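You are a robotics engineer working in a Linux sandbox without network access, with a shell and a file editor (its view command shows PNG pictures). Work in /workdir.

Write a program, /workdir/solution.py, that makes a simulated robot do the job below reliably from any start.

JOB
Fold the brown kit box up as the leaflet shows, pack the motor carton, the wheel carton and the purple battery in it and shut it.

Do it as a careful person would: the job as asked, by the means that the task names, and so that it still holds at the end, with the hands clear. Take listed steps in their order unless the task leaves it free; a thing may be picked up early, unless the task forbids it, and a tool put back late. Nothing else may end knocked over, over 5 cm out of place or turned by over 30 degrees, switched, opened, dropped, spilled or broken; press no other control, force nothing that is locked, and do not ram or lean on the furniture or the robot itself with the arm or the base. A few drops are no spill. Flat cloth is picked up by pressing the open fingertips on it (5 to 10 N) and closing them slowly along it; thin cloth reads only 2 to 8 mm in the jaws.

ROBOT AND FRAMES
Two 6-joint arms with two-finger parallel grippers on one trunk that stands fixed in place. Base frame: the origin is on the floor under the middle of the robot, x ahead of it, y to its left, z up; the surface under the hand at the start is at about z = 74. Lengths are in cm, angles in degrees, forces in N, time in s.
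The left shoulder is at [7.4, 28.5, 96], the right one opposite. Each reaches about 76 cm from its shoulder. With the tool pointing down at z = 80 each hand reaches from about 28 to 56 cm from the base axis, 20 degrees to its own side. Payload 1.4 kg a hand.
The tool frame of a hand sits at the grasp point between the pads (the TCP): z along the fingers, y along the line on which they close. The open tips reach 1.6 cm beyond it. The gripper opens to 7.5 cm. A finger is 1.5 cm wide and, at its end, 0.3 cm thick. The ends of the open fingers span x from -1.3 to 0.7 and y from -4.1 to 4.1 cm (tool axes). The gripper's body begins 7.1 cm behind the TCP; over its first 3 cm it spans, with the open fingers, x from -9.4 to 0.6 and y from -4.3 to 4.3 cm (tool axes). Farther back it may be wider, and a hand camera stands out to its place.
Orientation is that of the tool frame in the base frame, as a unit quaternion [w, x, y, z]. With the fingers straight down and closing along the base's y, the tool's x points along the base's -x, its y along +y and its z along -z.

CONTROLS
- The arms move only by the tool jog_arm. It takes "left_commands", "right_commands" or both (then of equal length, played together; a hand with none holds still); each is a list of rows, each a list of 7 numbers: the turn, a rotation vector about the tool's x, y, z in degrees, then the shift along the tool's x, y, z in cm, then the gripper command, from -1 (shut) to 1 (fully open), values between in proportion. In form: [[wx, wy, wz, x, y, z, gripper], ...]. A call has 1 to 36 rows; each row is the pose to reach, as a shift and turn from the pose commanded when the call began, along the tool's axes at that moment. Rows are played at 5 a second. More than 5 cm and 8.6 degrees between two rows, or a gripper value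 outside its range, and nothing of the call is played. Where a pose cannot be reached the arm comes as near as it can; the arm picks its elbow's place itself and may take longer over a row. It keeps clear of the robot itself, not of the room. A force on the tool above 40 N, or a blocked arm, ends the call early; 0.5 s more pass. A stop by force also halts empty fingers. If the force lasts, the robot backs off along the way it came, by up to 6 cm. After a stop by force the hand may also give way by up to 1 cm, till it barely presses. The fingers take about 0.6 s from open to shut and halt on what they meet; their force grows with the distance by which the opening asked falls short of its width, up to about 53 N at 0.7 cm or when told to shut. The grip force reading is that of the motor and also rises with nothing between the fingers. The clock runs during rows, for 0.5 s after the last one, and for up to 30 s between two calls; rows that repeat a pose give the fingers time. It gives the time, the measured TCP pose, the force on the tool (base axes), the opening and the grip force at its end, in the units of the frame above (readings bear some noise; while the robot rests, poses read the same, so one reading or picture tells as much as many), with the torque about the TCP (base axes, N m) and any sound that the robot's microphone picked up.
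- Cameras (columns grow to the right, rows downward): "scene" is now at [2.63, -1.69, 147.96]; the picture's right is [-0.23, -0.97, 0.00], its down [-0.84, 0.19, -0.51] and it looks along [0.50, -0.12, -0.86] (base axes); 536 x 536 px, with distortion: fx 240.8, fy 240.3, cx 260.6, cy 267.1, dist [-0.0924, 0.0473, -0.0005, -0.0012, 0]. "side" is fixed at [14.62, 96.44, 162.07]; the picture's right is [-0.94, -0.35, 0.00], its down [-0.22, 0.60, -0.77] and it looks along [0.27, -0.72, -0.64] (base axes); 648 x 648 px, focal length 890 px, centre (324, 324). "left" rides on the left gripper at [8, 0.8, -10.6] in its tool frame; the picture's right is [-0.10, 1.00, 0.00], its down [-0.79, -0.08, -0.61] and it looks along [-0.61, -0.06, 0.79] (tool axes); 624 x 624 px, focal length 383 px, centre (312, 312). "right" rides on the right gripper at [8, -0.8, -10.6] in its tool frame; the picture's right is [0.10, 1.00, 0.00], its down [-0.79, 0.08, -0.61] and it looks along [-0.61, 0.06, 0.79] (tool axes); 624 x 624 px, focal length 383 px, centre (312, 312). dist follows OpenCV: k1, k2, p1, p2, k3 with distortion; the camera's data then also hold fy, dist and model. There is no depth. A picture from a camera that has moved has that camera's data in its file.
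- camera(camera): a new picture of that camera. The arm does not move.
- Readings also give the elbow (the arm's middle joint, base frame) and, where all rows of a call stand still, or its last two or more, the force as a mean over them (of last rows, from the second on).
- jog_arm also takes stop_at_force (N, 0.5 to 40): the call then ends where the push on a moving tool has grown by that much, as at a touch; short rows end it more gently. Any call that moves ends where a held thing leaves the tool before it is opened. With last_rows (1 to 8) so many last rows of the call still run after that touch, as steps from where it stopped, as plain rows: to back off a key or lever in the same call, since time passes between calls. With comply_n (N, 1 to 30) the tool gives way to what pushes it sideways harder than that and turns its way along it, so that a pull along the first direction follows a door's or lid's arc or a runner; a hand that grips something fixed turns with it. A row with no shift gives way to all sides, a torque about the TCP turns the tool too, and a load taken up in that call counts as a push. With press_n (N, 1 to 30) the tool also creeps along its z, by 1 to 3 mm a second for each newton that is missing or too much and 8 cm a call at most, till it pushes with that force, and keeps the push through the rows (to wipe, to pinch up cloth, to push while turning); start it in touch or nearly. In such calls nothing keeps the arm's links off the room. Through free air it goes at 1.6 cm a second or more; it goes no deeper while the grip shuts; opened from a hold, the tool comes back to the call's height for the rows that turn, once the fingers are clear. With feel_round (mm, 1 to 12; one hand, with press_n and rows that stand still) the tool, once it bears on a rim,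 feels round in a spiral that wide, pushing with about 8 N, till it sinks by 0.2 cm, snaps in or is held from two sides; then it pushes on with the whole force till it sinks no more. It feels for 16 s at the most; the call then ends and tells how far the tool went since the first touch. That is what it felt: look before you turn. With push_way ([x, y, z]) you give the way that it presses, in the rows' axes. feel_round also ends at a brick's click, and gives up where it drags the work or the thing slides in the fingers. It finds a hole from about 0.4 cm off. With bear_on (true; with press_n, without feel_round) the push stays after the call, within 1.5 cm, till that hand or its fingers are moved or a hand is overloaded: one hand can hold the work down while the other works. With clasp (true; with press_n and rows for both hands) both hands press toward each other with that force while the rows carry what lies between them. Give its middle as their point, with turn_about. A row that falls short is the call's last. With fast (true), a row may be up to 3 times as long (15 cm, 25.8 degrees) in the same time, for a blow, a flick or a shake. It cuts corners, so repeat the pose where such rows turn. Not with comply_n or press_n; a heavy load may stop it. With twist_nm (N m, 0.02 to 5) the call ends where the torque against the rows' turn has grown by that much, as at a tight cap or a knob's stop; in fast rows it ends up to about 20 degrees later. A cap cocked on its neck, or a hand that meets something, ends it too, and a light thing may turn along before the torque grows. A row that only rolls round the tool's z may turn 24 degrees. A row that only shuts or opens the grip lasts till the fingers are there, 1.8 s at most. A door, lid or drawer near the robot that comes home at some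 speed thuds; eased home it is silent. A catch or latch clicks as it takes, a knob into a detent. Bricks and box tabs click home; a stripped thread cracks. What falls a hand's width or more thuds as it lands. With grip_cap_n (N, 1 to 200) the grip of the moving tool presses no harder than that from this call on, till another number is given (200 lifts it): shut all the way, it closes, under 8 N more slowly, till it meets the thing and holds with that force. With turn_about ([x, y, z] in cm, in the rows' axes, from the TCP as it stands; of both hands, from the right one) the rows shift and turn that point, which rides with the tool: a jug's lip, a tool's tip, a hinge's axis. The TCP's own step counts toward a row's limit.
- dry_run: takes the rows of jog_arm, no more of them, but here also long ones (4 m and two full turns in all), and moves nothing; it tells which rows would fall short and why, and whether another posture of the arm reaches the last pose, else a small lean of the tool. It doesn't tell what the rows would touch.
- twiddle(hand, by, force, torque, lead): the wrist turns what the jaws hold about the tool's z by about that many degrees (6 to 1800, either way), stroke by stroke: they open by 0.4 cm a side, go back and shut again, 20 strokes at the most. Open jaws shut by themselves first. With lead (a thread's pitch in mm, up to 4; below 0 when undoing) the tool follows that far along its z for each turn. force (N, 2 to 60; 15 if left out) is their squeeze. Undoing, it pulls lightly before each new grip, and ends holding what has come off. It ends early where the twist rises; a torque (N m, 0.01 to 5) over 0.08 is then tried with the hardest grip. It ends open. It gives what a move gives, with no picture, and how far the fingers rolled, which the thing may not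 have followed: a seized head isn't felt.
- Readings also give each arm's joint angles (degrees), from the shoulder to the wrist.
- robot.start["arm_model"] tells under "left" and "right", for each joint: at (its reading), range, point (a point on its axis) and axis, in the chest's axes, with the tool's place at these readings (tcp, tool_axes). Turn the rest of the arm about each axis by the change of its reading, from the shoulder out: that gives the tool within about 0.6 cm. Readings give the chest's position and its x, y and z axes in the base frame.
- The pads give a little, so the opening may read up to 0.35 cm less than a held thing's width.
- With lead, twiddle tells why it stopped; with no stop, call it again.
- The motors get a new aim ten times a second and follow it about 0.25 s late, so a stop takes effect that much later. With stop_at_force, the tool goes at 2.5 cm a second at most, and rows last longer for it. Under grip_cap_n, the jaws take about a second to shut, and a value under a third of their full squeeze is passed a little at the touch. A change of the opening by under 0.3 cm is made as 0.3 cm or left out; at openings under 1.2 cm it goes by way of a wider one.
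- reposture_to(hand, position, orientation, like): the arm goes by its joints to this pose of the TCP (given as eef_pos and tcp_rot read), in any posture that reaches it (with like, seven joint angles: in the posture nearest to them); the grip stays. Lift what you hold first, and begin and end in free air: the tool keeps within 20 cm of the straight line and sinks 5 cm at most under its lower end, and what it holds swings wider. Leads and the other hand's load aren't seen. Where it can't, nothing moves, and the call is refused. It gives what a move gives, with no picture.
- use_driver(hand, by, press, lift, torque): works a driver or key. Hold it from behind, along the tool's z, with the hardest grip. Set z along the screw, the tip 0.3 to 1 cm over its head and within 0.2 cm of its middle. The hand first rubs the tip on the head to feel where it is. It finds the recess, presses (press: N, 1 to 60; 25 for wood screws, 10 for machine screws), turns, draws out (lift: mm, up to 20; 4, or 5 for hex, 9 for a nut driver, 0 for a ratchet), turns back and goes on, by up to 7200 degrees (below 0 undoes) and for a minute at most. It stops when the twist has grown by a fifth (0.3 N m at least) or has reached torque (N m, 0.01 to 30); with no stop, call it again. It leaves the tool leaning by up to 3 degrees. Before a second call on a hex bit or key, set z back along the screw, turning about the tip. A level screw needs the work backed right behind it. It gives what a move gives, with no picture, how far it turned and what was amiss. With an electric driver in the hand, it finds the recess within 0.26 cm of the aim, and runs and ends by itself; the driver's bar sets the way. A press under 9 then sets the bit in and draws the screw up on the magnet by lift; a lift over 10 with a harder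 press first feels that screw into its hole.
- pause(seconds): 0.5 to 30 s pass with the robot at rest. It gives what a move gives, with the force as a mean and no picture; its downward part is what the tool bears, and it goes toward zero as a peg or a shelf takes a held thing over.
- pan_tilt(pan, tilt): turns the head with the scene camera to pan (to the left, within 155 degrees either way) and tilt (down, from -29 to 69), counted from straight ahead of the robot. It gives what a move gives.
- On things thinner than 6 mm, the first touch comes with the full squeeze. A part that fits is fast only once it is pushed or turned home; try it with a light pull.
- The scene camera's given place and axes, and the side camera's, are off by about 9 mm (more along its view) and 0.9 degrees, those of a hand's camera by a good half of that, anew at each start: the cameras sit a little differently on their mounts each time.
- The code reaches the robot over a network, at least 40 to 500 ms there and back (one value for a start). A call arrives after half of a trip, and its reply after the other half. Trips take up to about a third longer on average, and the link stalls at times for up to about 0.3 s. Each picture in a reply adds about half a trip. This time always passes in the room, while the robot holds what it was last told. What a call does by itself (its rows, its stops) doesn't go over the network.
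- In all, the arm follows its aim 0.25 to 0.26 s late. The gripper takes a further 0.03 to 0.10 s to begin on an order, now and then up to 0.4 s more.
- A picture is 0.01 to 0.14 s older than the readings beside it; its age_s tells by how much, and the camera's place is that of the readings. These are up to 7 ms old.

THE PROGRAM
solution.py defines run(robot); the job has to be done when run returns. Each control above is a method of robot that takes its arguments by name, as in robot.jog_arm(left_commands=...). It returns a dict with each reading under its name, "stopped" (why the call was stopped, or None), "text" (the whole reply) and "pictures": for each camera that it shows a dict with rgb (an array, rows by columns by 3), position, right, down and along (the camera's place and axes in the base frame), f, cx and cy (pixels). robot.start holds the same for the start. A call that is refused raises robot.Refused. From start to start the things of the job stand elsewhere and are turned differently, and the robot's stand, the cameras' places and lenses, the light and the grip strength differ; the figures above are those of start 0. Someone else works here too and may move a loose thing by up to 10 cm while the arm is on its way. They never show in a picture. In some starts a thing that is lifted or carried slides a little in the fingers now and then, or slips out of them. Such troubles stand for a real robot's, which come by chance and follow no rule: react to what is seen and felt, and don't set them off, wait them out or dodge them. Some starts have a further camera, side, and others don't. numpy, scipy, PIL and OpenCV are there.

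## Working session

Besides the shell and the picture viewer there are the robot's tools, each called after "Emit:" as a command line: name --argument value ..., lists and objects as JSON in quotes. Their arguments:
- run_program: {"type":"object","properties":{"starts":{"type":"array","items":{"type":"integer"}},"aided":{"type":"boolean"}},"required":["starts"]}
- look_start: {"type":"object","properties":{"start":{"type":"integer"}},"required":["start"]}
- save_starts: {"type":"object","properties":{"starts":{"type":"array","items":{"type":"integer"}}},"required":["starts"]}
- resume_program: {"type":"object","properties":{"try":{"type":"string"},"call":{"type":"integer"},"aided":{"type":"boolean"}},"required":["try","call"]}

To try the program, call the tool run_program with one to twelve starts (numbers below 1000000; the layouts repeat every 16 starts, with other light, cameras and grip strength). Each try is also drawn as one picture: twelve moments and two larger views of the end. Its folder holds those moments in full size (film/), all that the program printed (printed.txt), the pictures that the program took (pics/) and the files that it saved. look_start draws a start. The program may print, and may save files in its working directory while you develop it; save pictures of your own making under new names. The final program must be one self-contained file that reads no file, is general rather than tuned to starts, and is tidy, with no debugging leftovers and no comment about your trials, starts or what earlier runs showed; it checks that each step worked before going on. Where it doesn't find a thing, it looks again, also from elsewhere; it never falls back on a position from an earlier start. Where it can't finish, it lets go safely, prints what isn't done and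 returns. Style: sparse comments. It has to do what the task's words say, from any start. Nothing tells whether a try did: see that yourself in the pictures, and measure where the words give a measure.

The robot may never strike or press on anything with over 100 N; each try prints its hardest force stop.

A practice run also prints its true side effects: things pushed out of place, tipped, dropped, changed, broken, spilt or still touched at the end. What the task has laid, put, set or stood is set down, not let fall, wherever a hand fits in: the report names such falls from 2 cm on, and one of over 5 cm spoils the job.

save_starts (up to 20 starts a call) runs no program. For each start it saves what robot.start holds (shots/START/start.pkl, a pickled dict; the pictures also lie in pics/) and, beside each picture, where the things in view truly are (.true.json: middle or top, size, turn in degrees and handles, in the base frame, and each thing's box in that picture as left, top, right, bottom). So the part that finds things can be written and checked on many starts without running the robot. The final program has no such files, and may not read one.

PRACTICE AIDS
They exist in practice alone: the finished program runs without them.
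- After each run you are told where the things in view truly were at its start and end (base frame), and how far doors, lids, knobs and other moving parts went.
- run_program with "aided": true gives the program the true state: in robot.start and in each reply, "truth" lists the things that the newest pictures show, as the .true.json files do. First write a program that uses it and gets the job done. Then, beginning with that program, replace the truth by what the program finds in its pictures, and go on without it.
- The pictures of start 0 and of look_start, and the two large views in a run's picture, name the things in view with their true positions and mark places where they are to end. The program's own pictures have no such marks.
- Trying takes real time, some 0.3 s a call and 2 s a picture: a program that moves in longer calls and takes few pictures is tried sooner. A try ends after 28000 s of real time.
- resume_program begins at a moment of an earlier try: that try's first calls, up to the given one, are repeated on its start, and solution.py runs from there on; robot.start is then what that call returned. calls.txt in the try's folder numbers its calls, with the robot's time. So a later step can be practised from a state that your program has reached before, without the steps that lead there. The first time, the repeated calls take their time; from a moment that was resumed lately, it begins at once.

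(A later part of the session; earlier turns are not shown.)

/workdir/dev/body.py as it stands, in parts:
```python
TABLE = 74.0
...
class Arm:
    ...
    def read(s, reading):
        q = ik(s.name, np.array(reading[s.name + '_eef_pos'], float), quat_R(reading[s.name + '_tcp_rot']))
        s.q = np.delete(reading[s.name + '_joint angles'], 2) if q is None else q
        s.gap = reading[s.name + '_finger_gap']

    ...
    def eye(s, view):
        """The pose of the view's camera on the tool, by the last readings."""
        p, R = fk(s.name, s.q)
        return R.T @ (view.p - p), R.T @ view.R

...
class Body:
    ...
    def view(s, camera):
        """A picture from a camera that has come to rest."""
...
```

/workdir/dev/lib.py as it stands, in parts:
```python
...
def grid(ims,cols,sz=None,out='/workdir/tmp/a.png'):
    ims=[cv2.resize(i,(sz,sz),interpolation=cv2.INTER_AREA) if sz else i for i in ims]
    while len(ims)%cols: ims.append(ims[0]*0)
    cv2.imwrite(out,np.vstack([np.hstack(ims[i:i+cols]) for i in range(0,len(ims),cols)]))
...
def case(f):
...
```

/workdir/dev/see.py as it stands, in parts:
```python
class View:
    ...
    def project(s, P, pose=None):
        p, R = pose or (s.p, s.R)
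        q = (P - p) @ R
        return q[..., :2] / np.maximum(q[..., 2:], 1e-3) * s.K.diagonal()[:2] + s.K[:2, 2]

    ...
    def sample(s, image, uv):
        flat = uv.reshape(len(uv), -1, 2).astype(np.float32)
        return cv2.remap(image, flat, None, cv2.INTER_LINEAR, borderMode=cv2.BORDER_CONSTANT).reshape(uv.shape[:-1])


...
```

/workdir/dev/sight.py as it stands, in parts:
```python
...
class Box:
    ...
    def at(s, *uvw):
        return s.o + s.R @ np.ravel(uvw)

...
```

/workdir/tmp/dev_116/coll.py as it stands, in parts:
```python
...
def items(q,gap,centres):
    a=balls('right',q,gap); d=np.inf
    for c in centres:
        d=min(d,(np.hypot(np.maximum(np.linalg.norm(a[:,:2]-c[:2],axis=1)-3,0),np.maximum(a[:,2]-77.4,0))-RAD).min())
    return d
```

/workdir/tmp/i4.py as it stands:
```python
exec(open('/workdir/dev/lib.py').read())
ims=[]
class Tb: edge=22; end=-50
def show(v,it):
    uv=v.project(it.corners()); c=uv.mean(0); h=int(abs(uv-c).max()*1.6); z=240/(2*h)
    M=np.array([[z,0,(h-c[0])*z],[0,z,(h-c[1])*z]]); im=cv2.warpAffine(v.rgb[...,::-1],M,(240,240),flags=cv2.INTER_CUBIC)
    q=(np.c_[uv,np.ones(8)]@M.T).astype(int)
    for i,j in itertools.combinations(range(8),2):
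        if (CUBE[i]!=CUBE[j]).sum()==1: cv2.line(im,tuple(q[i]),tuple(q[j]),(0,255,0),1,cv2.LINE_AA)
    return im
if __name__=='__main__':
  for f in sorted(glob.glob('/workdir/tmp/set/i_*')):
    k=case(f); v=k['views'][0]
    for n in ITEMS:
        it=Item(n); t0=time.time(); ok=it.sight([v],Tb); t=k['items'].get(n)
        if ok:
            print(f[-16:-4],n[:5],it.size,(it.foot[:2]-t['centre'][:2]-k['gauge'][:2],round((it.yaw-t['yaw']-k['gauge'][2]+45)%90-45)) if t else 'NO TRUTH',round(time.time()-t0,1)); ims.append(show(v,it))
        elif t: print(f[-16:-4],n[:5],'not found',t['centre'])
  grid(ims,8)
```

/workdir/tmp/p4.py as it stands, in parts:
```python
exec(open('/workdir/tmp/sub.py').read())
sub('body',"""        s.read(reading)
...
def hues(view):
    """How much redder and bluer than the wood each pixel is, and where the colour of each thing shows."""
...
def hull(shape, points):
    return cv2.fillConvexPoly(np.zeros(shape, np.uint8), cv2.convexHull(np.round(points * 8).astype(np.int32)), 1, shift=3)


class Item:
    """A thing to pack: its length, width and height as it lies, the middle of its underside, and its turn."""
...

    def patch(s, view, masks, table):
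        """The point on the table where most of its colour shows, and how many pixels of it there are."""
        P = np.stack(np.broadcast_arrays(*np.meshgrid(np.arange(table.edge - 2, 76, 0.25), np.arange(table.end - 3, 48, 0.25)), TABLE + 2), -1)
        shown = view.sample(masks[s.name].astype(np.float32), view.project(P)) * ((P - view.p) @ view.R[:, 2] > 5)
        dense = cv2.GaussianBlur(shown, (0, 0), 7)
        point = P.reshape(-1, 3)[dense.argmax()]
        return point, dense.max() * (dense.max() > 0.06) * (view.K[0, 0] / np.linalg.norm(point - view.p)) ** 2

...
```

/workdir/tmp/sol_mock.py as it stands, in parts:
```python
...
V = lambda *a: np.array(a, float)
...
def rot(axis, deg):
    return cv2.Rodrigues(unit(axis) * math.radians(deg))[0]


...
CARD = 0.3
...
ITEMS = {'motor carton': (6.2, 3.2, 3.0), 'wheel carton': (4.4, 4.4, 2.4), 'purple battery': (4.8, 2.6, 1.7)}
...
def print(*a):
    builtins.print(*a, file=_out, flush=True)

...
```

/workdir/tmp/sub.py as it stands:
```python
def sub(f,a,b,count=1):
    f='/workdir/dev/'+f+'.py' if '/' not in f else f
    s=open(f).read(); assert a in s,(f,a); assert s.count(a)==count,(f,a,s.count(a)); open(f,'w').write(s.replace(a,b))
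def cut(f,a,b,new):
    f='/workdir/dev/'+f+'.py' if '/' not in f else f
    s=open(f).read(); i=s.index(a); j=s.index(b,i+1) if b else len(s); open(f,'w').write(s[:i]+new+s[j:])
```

View /workdir/tmp/a.png

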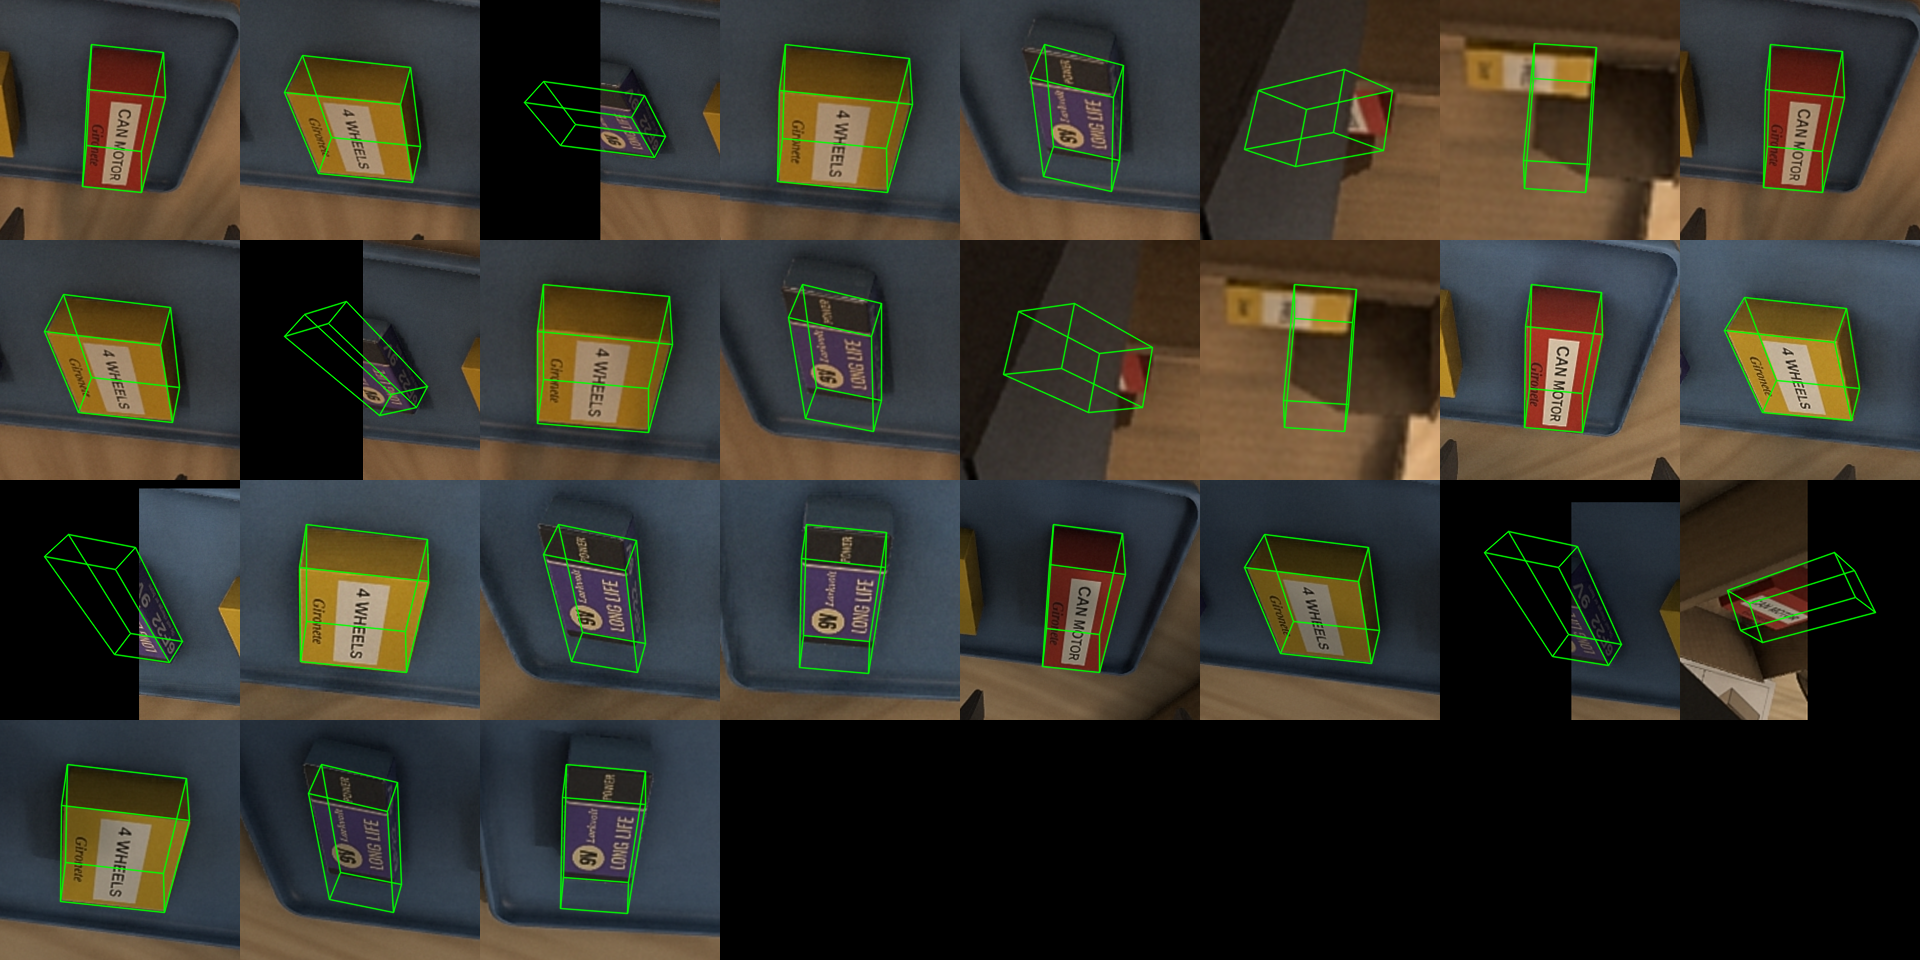

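```bash
cd /workdir && cat > tmp/p5.py <<'E'
exec(open('/workdir/tmp/sub.py').read())
cut('item',"    def patch(",None,'''    def patch(s, view, mask, table):
        """The point on the table where most of its colour shows, if enough does."""
        P = np.stack(np.broadcast_arrays(*np.meshgrid(np.arange(table.edge - 2, 76, 0.25), np.arange(table.end - 3, 48, 0.25)), TABLE + 2), -1)
        shown = view.sample(mask.astype(np.float32), view.project(P)) * ((P - view.p) @ view.R[:, 2] > 5)
        dense = cv2.GaussianBlur(shown, (0, 0), 7)
        return P.reshape(-1, 3)[dense.argmax()] if dense.max() > 0.05 else None

    def fit(s, view, table):
        """Fits its outline to what differs from the surroundings in a view: how fully that fills it, its place and its size."""
        red, blue, masks = hues(view)
        point = s.patch(view, masks[s.name], table)
        coloured = point is not None
        if not coloured:
            point = s.foot
        if point is None or (point - view.p) @ view.R[:, 2] < 12:
            return 0, None, None
        around = lambda r: view.project(V(*point[:2], TABLE) + CUBE * (2 * r, 2 * r, 3))
        low, high = around(6).min(0).astype(int), around(6).max(0).astype(int)
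        pixels = np.stack(np.meshgrid(*map(np.arange, low, high)), -1)
        crop = lambda image: view.sample(image.astype(np.float32), pixels)
        bins = tuple(np.clip((crop(c) + 1.6) * 25, 0, 79).astype(int) for c in (red, blue))
        shown = crop(np.ones_like(red) * ~view.blind)
        ring = shown * (hull(shown.shape, around(3.8) - low) == 0)
        usual = np.zeros((80, 80))
        np.add.at(usual, bins, ring / max(ring.sum(), 1))
        odds = np.clip(np.log(0.002 / (cv2.GaussianBlur(usual, (0, 0), 0.8)[bins] + 1e-9)), -0.7, 0.6) * shown
        for name, mask in masks.items():
            odds[crop(mask) > 0] = 1 if name == s.name else -1

        def cover(x, size):
            corners = view.project(V(*x[:2], TABLE + CARD) + CUBE * size @ rot(Z, 20 * x[2]).T) - low
            return hull(odds.shape, corners) + 2 * hull(odds.shape, corners[1::2])
        cost = lambda x, size: -(odds * cover(x, size)).sum()
        a, b, c = ITEMS[s.name]
        fits = []
        for size, share in (V(a, b, c), 1), (V(a, c, b), 0.9), (V(b, c, a), 0.85):
            for x in sorted((V(*point[:2], turn) for turn in np.arange(0, 9, 0.75)), key=lambda x: cost(x, size))[:3]:
                fit = minimize(cost, x, (size,), 'Nelder-Mead', options=dict(initial_simplex=x + 0.8 * np.eye(4, 3), xatol=0.04, fatol=np.inf))
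                fits.append((fit.fun * share, len(fits), fit.x, size))
        _, _, x, size = min(fits)
        fill = -cost(x, size) / max(cover(x, size).sum(), 1)
        return (max(fill, 0.05) if coloured else fill * (fill > 0.35)) * (1 if view.arm else 0.6), x, size

    def sight(s, views, table):
        """Takes its place from the view that shows it best, and tells how well that is."""
        fill, x, size = max((s.fit(view, table) for view in views), key=lambda found: found[0])
        if fill:
            s.foot, s.yaw, s.size = V(*x[:2], TABLE + CARD), 20 * x[2], size
        return fill
''')
sub('/workdir/tmp/i4.py',"it=Item(n); t0=time.time(); ok=it.sight([v],Tb); t=k['items'].get(n)","it=Item(n); t=k['items'].get(n); it.foot=t and V(*t['centre'])+(1,1,0); t0=time.time(); ok=it.sight([v],Tb)")
sub('/workdir/tmp/i4.py',"n[:5],it.size,","n[:5],round(ok,2),it.size,")
E
python3 tmp/p5.py; python3 tmp/i4.py
```

```text
_119_s11_462 motor 0.56 [6.2 3.2 3. ] (array([-0.38,  1.41]), 0) 0.2
_119_s11_462 wheel 0.47 [4.4 4.4 2.4] (array([-0.02,  0.79]), -6) 0.2
_119_s11_462 purpl 0.29 [4.8 2.6 1.7] (array([ 0.36, -0.2 ]), -16) 0.2
_119_s11_478 motor not found [43.1, 8.5, 75.8]
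_119_s11_478 wheel 0.7 [4.4 4.4 2.4] (array([-0.31,  0.16]), 1) 0.2
_119_s11_478 purpl 0.28 [4.8 2.6 1.7] (array([-0.2 , -0.38]), -4) 0.2
_119_s11_494 motor 0.06 [6.2 3.2 3. ] (array([ 0.67, -0.16]), 19) 0.1
_119_s11_494 wheel 0.23 [4.4 4.4 2.4] (array([-0.35, -1.46]), 1) 0.1
_119_s11_494 purpl 0.43 [4.8 2.6 1.7] (array([-0.38, -0.12]), 1) 0.2
_121_s11_389 motor 0.54 [6.2 3.2 3. ] (array([-0.35,  1.33]), 0) 0.1
_121_s11_389 wheel 0.48 [4.4 4.4 2.4] (array([-0.01,  0.7 ]), -7) 0.1
_121_s11_389 purpl 0.28 [4.8 2.6 1.7] (array([ 0.39, -0.17]), -15) 0.2
_121_s11_405 motor not found [44.2, 10.7, 75.8]
_121_s11_405 wheel 0.68 [4.4 4.4 2.4] (array([-0.34,  0.11]), 1) 0.1
_121_s11_405 purpl 0.28 [4.8 2.6 1.7] (array([-0.23, -0.45]), -4) 0.1
_121_s11_421 motor 0.05 [6.2 3.2 3. ] (array([0.47, 2.26]), -17) 0.1
_121_s11_421 wheel 0.2 [4.4 4.4 2.4] (array([-0.35, -1.73]), 0) 0.1
_121_s11_421 purpl 0.45 [4.8 2.6 1.7] (array([-0.38, -0.14]), 0) 0.1
_123_s15_437 motor 0.49 [6.2 3.2 3. ] (array([-1.05,  0.78]), 0) 0.1
_123_s15_437 wheel 0.44 [4.4 4.4 2.4] (array([-0.57,  0.62]), -7) 0.2
_123_s15_437 purpl 0.23 [4.8 2.6 1.7] (array([0.26, 0.31]), -13) 0.2
_123_s15_453 motor not found [44.5, 10.1, 75.8]
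_123_s15_453 wheel 0.56 [4.4 4.4 2.4] (array([-0.91,  0.42]), -1) 0.2
_123_s15_453 purpl 0.28 [4.8 2.6 1.7] (array([ 0.57, -1.29]), -2) 0.2
_123_s15_469 motor not found [44.5, 10.1, 75.8]
_123_s15_469 wheel not found [37.7, 12.7, 75.5]
_123_s15_469 purpl 0.43 [4.8 2.6 1.7] (array([ 0.01, -0.5 ]), 0) 0.1
i_125_s9_483 motor 0.48 [6.2 3.2 3. ] (array([-1.69, -0.76]), 0) 0.2
i_125_s9_483 wheel 0.45 [4.4 4.4 2.4] (array([-1.56, -0.31]), -7) 0.2
i_125_s9_483 purpl 0.26 [4.8 2.6 1.7] (array([-1.12,  0.35]), -14) 0.2
i_125_s9_499 motor 0.44 [6.2 3.2 3. ] (array([-0.39, -1.02]), -3) 0.1
i_125_s9_499 wheel 0.61 [4.4 4.4 2.4] (array([-1.28, -0.61]), 1) 0.2
i_125_s9_499 purpl 0.29 [4.8 2.6 1.7] (array([-0.52, -0.23]), 0) 0.2
i_125_s9_514 motor not found [41.6, 9.6, 75.8]
i_125_s9_514 wheel not found [34.4, 11.7, 75.5]
i_125_s9_514 purpl 0.27 [4.8 2.6 1.7] (array([-0.42, -0.28]), 2) 0.2
```

View /workdir/tmp/a.png

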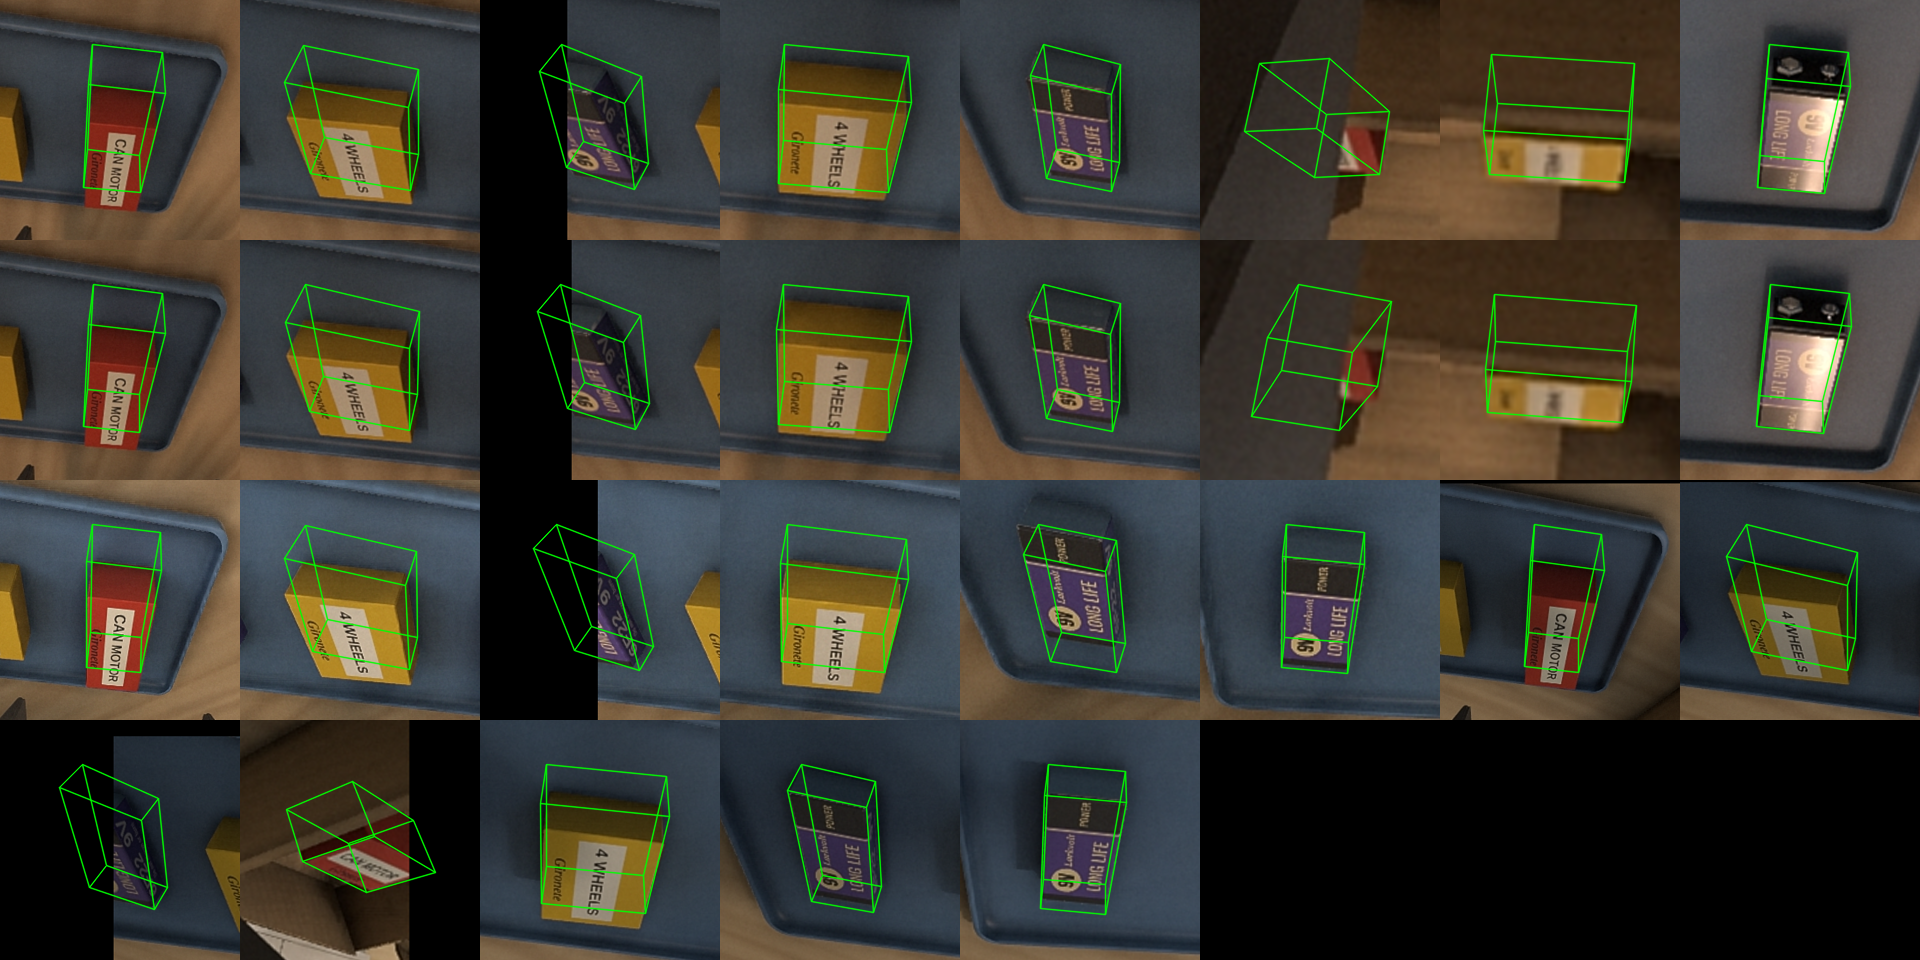

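```bash
cd /workdir && cat > tmp/p6.py <<'E'
exec(open('/workdir/tmp/sub.py').read())
cut('item',"        odds = np.clip(np.log(0.002","        def cover",'''        odds = np.clip(np.log(0.004 / (cv2.GaussianBlur(usual, (0, 0), 0.8)[bins] + 1e-9)), -0.8, 0.8) * shown
        odds[crop(sum(masks.values())) > 0] = -1
        own = np.argwhere((cv2.morphologyEx(crop(masks[s.name]), cv2.MORPH_OPEN, np.ones((2, 2))) > 0) & (hull(shown.shape, around(4.5) - low) > 0))
        if len(own):
            odds[hull(odds.shape, own[:, ::-1]) > 0] = 1

''')
sub('item',"fill * (fill > 0.35)","fill * (fill > 0.5)")
E
python3 tmp/p6.py; python3 tmp/i4.py | grep -v 'not found'
```

```text
_119_s11_462 motor 0.87 [6.2 3.2 3. ] (array([-0.24,  0.51]), 2) 0.2
_119_s11_462 wheel 0.95 [4.4 4.4 2.4] (array([-0.13, -0.33]), 1) 0.2
_119_s11_462 purpl 0.52 [4.8 2.6 1.7] (array([ 0.42, -0.23]), -15) 0.2
_119_s11_478 wheel 0.95 [4.4 4.4 2.4] (array([-0.28, -0.29]), 1) 0.1
_119_s11_478 purpl 0.58 [4.8 2.6 1.7] (array([-0.19, -0.28]), -4) 0.1
_119_s11_494 motor 0.06 [6.2 3.2 3. ] (array([ 0.62, -0.12]), 18) 0.1
_119_s11_494 wheel 0.42 [4.4 4.4 2.4] (array([-0.45, -0.71]), -3) 0.1
_119_s11_494 purpl 0.64 [4.8 2.6 1.7] (array([-0.4 , -0.08]), -1) 0.1
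_121_s11_389 motor 0.87 [6.2 3.2 3. ] (array([-0.21,  0.46]), 1) 0.2
_121_s11_389 wheel 0.96 [4.4 4.4 2.4] (array([-0.14, -0.38]), 0) 0.2
_121_s11_389 purpl 0.48 [4.8 2.6 1.7] (array([ 0.46, -0.28]), -15) 0.2
_121_s11_405 wheel 0.95 [4.4 4.4 2.4] (array([-0.28, -0.31]), 1) 0.1
_121_s11_405 purpl 0.58 [4.8 2.6 1.7] (array([-0.26, -0.32]), -1) 0.1
_121_s11_421 motor 0.05 [6.2 3.2 3. ] (array([0.98, 3.31]), -26) 0.1
_121_s11_421 wheel 0.39 [4.4 4.4 2.4] (array([-0.47, -1.1 ]), -3) 0.1
_121_s11_421 purpl 0.64 [4.8 2.6 1.7] (array([-0.41, -0.13]), -1) 0.1
_123_s15_437 motor 0.95 [6.2 3.2 3. ] (array([-0.11, -0.07]), 0) 0.2
_123_s15_437 wheel 0.98 [4.4 4.4 2.4] (array([ 0.06, -0.42]), 0) 0.2
_123_s15_437 purpl 0.26 [4.8 2.6 1.7] (array([0.25, 0.25]), -16) 0.2
_123_s15_453 wheel 0.97 [4.4 4.4 2.4] (array([-0.03, -0.34]), 0) 0.2
_123_s15_453 purpl 0.46 [4.8 2.6 1.7] (array([-0.15, -0.39]), -2) 0.2
_123_s15_469 purpl 0.66 [4.8 2.6 1.7] (array([ 0.  , -0.42]), 0) 0.2
i_125_s9_483 motor 0.89 [6.2 3.2 3. ] (array([-0.99, -0.35]), 1) 0.2
i_125_s9_483 wheel 0.97 [4.4 4.4 2.4] (array([-0.43, -0.12]), -1) 0.2
i_125_s9_483 purpl 0.33 [4.8 2.6 1.7] (array([-1.1 ,  0.42]), -13) 0.2
i_125_s9_499 motor 0.53 [6.2 3.2 3. ] (array([-0.33, -0.97]), -4) 0.1
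i_125_s9_499 wheel 0.95 [4.4 4.4 2.4] (array([-0.51, -0.31]), 0) 0.2
i_125_s9_499 purpl 0.55 [4.8 2.6 1.7] (array([-0.53, -0.25]), 1) 0.2
i_125_s9_514 purpl 0.55 [4.8 2.6 1.7] (array([-0.53, -0.28]), 3) 0.2
```

View /workdir/tmp/a.png

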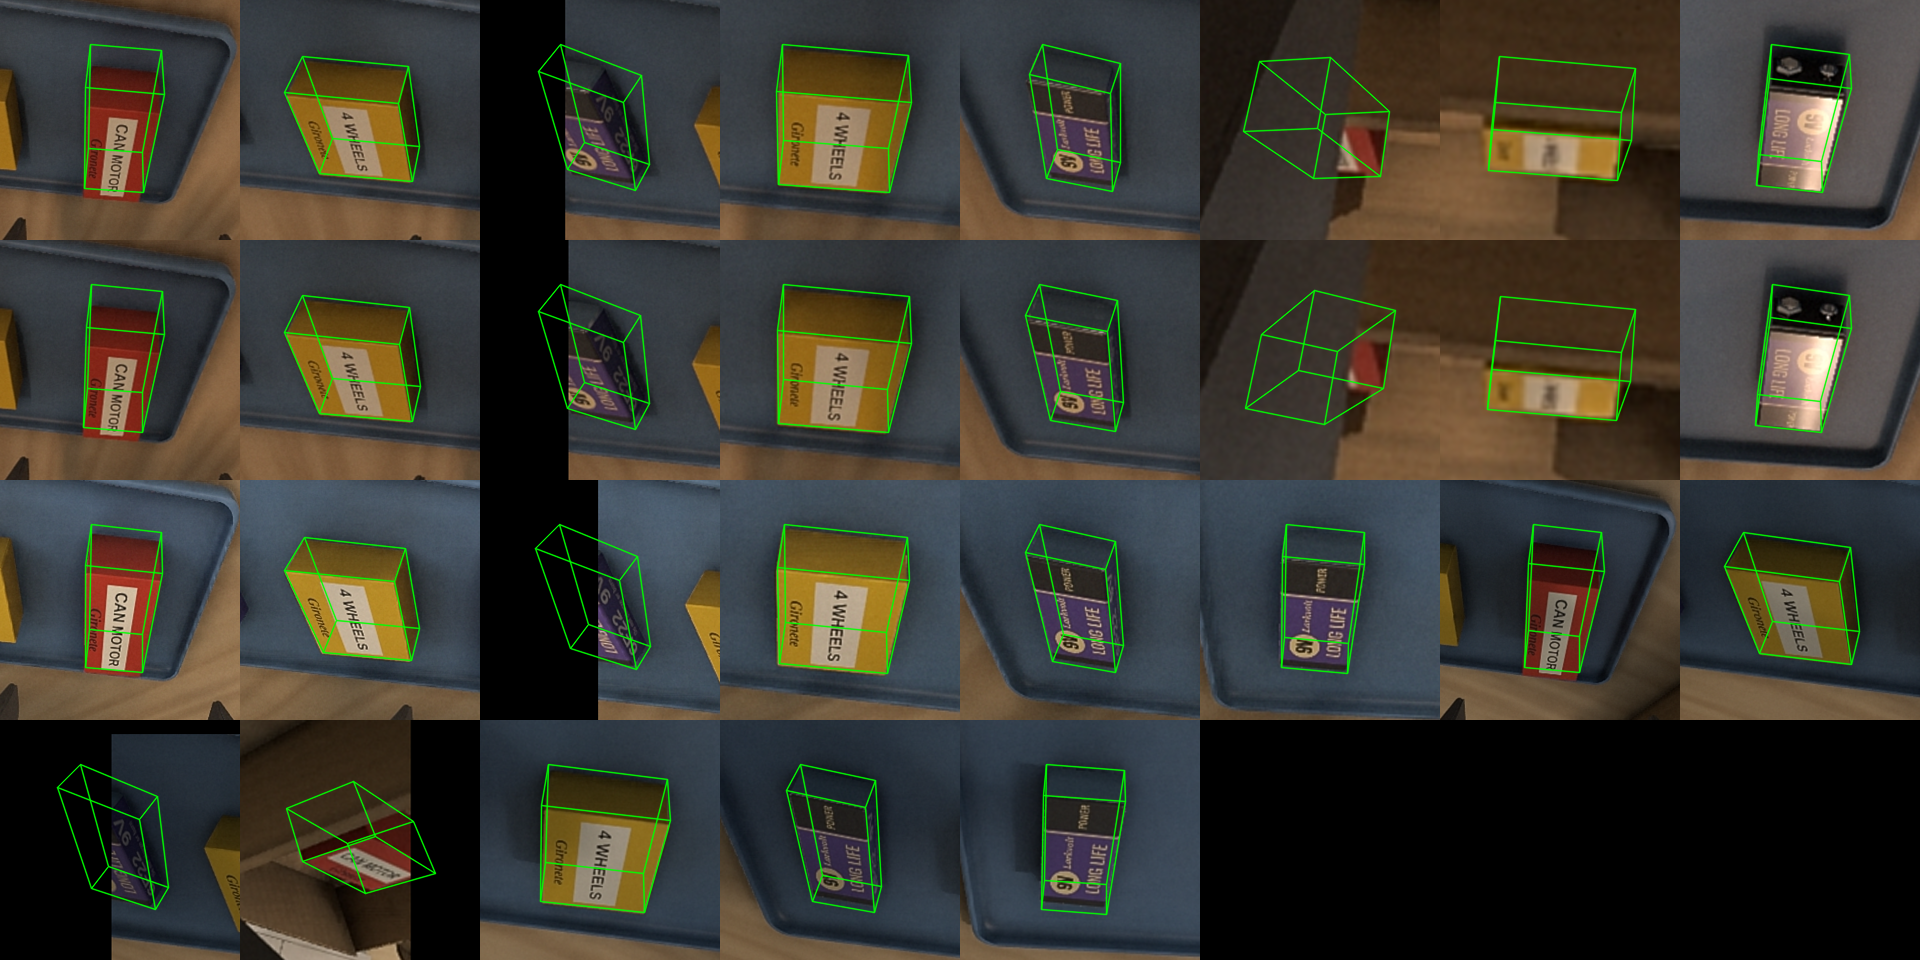

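```bash
cd /workdir && cat > tmp/p7.py <<'E'
exec(open('/workdir/tmp/sub.py').read())
sub('item',"""        return P.reshape(-1, 3)[dense.argmax()] if dense.max() > 0.05 else None
""","""        if dense.max() > 0.05:
            near = P[(shown > 0.3) & (np.linalg.norm(P - P.reshape(-1, 3)[dense.argmax()], axis=2) < 7)]
            return np.percentile(near, (3, 97), axis=0).mean(0) if len(near) else None
""")
sub('item','"""The point on the table where most of its colour shows, if enough does."""','"""The middle of the largest patch of its colour on the table, if there is one."""')
sub('item',"hull(shown.shape, around(4.5) - low) > 0","hull(shown.shape, around(5) - low) > 0")
E
python3 tmp/p7.py; python3 tmp/i4.py | grep -v 'not found' | grep motor
cat > tmp/i5.py <<'E'
exec(open('/workdir/tmp/i4.py').read().split("if __name__")[0])
rows=[]
for f in sorted(glob.glob('/workdir/tmp/set/b_*')):
    k=pickle.load(open(f,'rb'))
    if not k['step'].startswith(('pack','fold flap','move')): continue
    k=case(f); line=f[-16:-4]+' '+k['step'][:10].ljust(10)
    for n in ITEMS:
        it=Item(n); t=k['items'].get(n); r=[it.fit(v,Tb) for v in k['views']]; ok=it.sight(k['views'],Tb)
        if ok:
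            j=int(np.argmax([x[0] for x in r])); ims.append(show(k['views'][j],it))
            line+=f" | {j} {ok:.2f} "+(f"{(it.foot[:2]-t['centre'][:2]-k['gauge'][:2]).round(1)} {round((it.yaw-t['yaw']-k['gauge'][2]+45)%90-45)}" if t else 'NO TRUTH')+('' if tuple(it.size)==ITEMS[n] else ' TUMBLED')
        else: line+=' | none'+(' MISSED' if t else '')
    print(line)
grid(ims[:80],10,190)
E
python3 tmp/i5.py
```

```text
_119_s11_462 motor 0.94 [6.2 3.2 3. ] (array([-0.16, -0.09]), 2) 0.1
_119_s11_494 motor 0.06 [6.2 3.2 3. ] (array([ 0.54, -0.34]), 17) 0.1
_121_s11_389 motor 0.95 [6.2 3.2 3. ] (array([-0.13, -0.17]), 1) 0.1
_121_s11_421 motor 0.05 [6.2 3.2 3. ] (array([0.79, 3.13]), -22) 0.1
_123_s15_437 motor 0.94 [6.2 3.2 3. ] (array([-0.17, -0.02]), 0) 0.2
i_125_s9_483 motor 0.98 [6.2 3.2 3. ] (array([-0.36, -0.11]), 0) 0.2
i_125_s9_499 motor 0.54 [6.2 3.2 3. ] (array([-0.33, -0.7 ]), -5) 0.1
_118_s11_335 fold flap  | 4 0.53 [-0.9 -0. ] 6 | 4 0.27 [-0.6  0.1] 6 | 0 0.34 [-0.1  0.6] -10
_119_s11_429 fold flap  | 4 0.53 [-1.3 -0. ] 8 | 0 0.36 [-0.4  2. ] 0 | 0 0.40 [-0.2  1.2] -8
_119_s11_460 move box   | 2 0.93 [-0.6  0.8] -3 | 0 0.86 [-0.4  1. ] 0 | 0 0.43 [-0.1  0.7] -11
_119_s11_476 pack motor | 1 0.98 [ 0.2 -0.6] 0 | 0 0.87 [-0.1  1. ] 1 | 0 0.45 [-0.1  0.7] -3
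_119_s11_492 pack wheel | 1 0.98 [ 0.2 -0.5] 0 | 1 0.98 [ 0.1 -0.3] 2 | 0 0.49 [-0.   0.9] -4
_119_s11_507 pack purpl | 0 0.98 [0.1 0.4] 0 | 2 0.97 [-0.1  0.3] 1 | 3 0.67 [-0.   0.7] 1
_119_s11_563 fold flap  | 1 0.99 [ 0.1 -0.5] 0 | 1 0.99 [-0.1 -0.2] 1 | 3 0.46 [0.  0.2] 1
_119_s11_583 fold flap  | 1 0.98 [ 0.1 -0.5] 1 | 1 0.97 [ 0.  -0.4] 3 | 3 0.62 [-0.   0.4] -2
_121_s11_387 fold flap  | 0 0.76 [-0.2  3.7] 4 | 2 0.75 [-0.6  1.8] 11 | 0 0.39 [-0.1  1. ] -5
_121_s11_403 pack motor | 1 0.98 [ 0.2 -0.6] 0 | 2 0.75 [-0.7  1.4] 9 | 0 0.45 [-0.   0.9] -5
_121_s11_419 pack wheel | 1 0.98 [ 0.2 -0.4] 0 | 1 0.97 [ 0.2 -0.4] 0 | 0 0.52 [-0.1  0.9] -3
_121_s11_434 pack purpl | 0 0.98 [0.1 0.3] 0 | 1 0.97 [ 0.1 -0.4] 1 | 3 0.71 [0.  0.4] 0
_123_s15_435 fold flap  | 0 0.38 [-0.3  6.9] -35 | none MISSED | none MISSED
_123_s15_451 pack motor | 0 0.98 [0.3 0.2] 0 | none MISSED | none MISSED
_123_s15_467 pack wheel | 1 0.98 [ 0.3 -0.1] 0 | 3 0.97 [ 0.  -0.2] -1 | none MISSED
_123_s15_482 pack purpl | 1 0.98 [ 0.5 -0.3] 1 | 3 0.97 [ 0.1 -0.2] 1 | 2 0.68 [0.1 0.1] -6
b_125_s9_481 fold flap  | 3 1.00 [-0.4 -0.1] 1 | 0 0.84 [-0.4  0.9] 10 | 2 0.36 [-1.9  3.5] -5
b_125_s9_497 pack motor | 0 0.98 [-0.2  0.4] 0 | 2 0.85 [-0.8  1. ] 3 | 2 0.33 [-2.   3.6] 3
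b_125_s9_512 pack wheel | 1 0.98 [-0.1 -0.6] 1 | 3 0.97 [-0.2 -0.3] 0 | 4 0.34 [-0.6  0.1] -17
b_125_s9_527 pack purpl | 0 0.98 [-0.2  0.4] -1 | 3 0.97 [-0.4 -0.3] 1 | 2 0.63 [-0.5  1.1] 1
```

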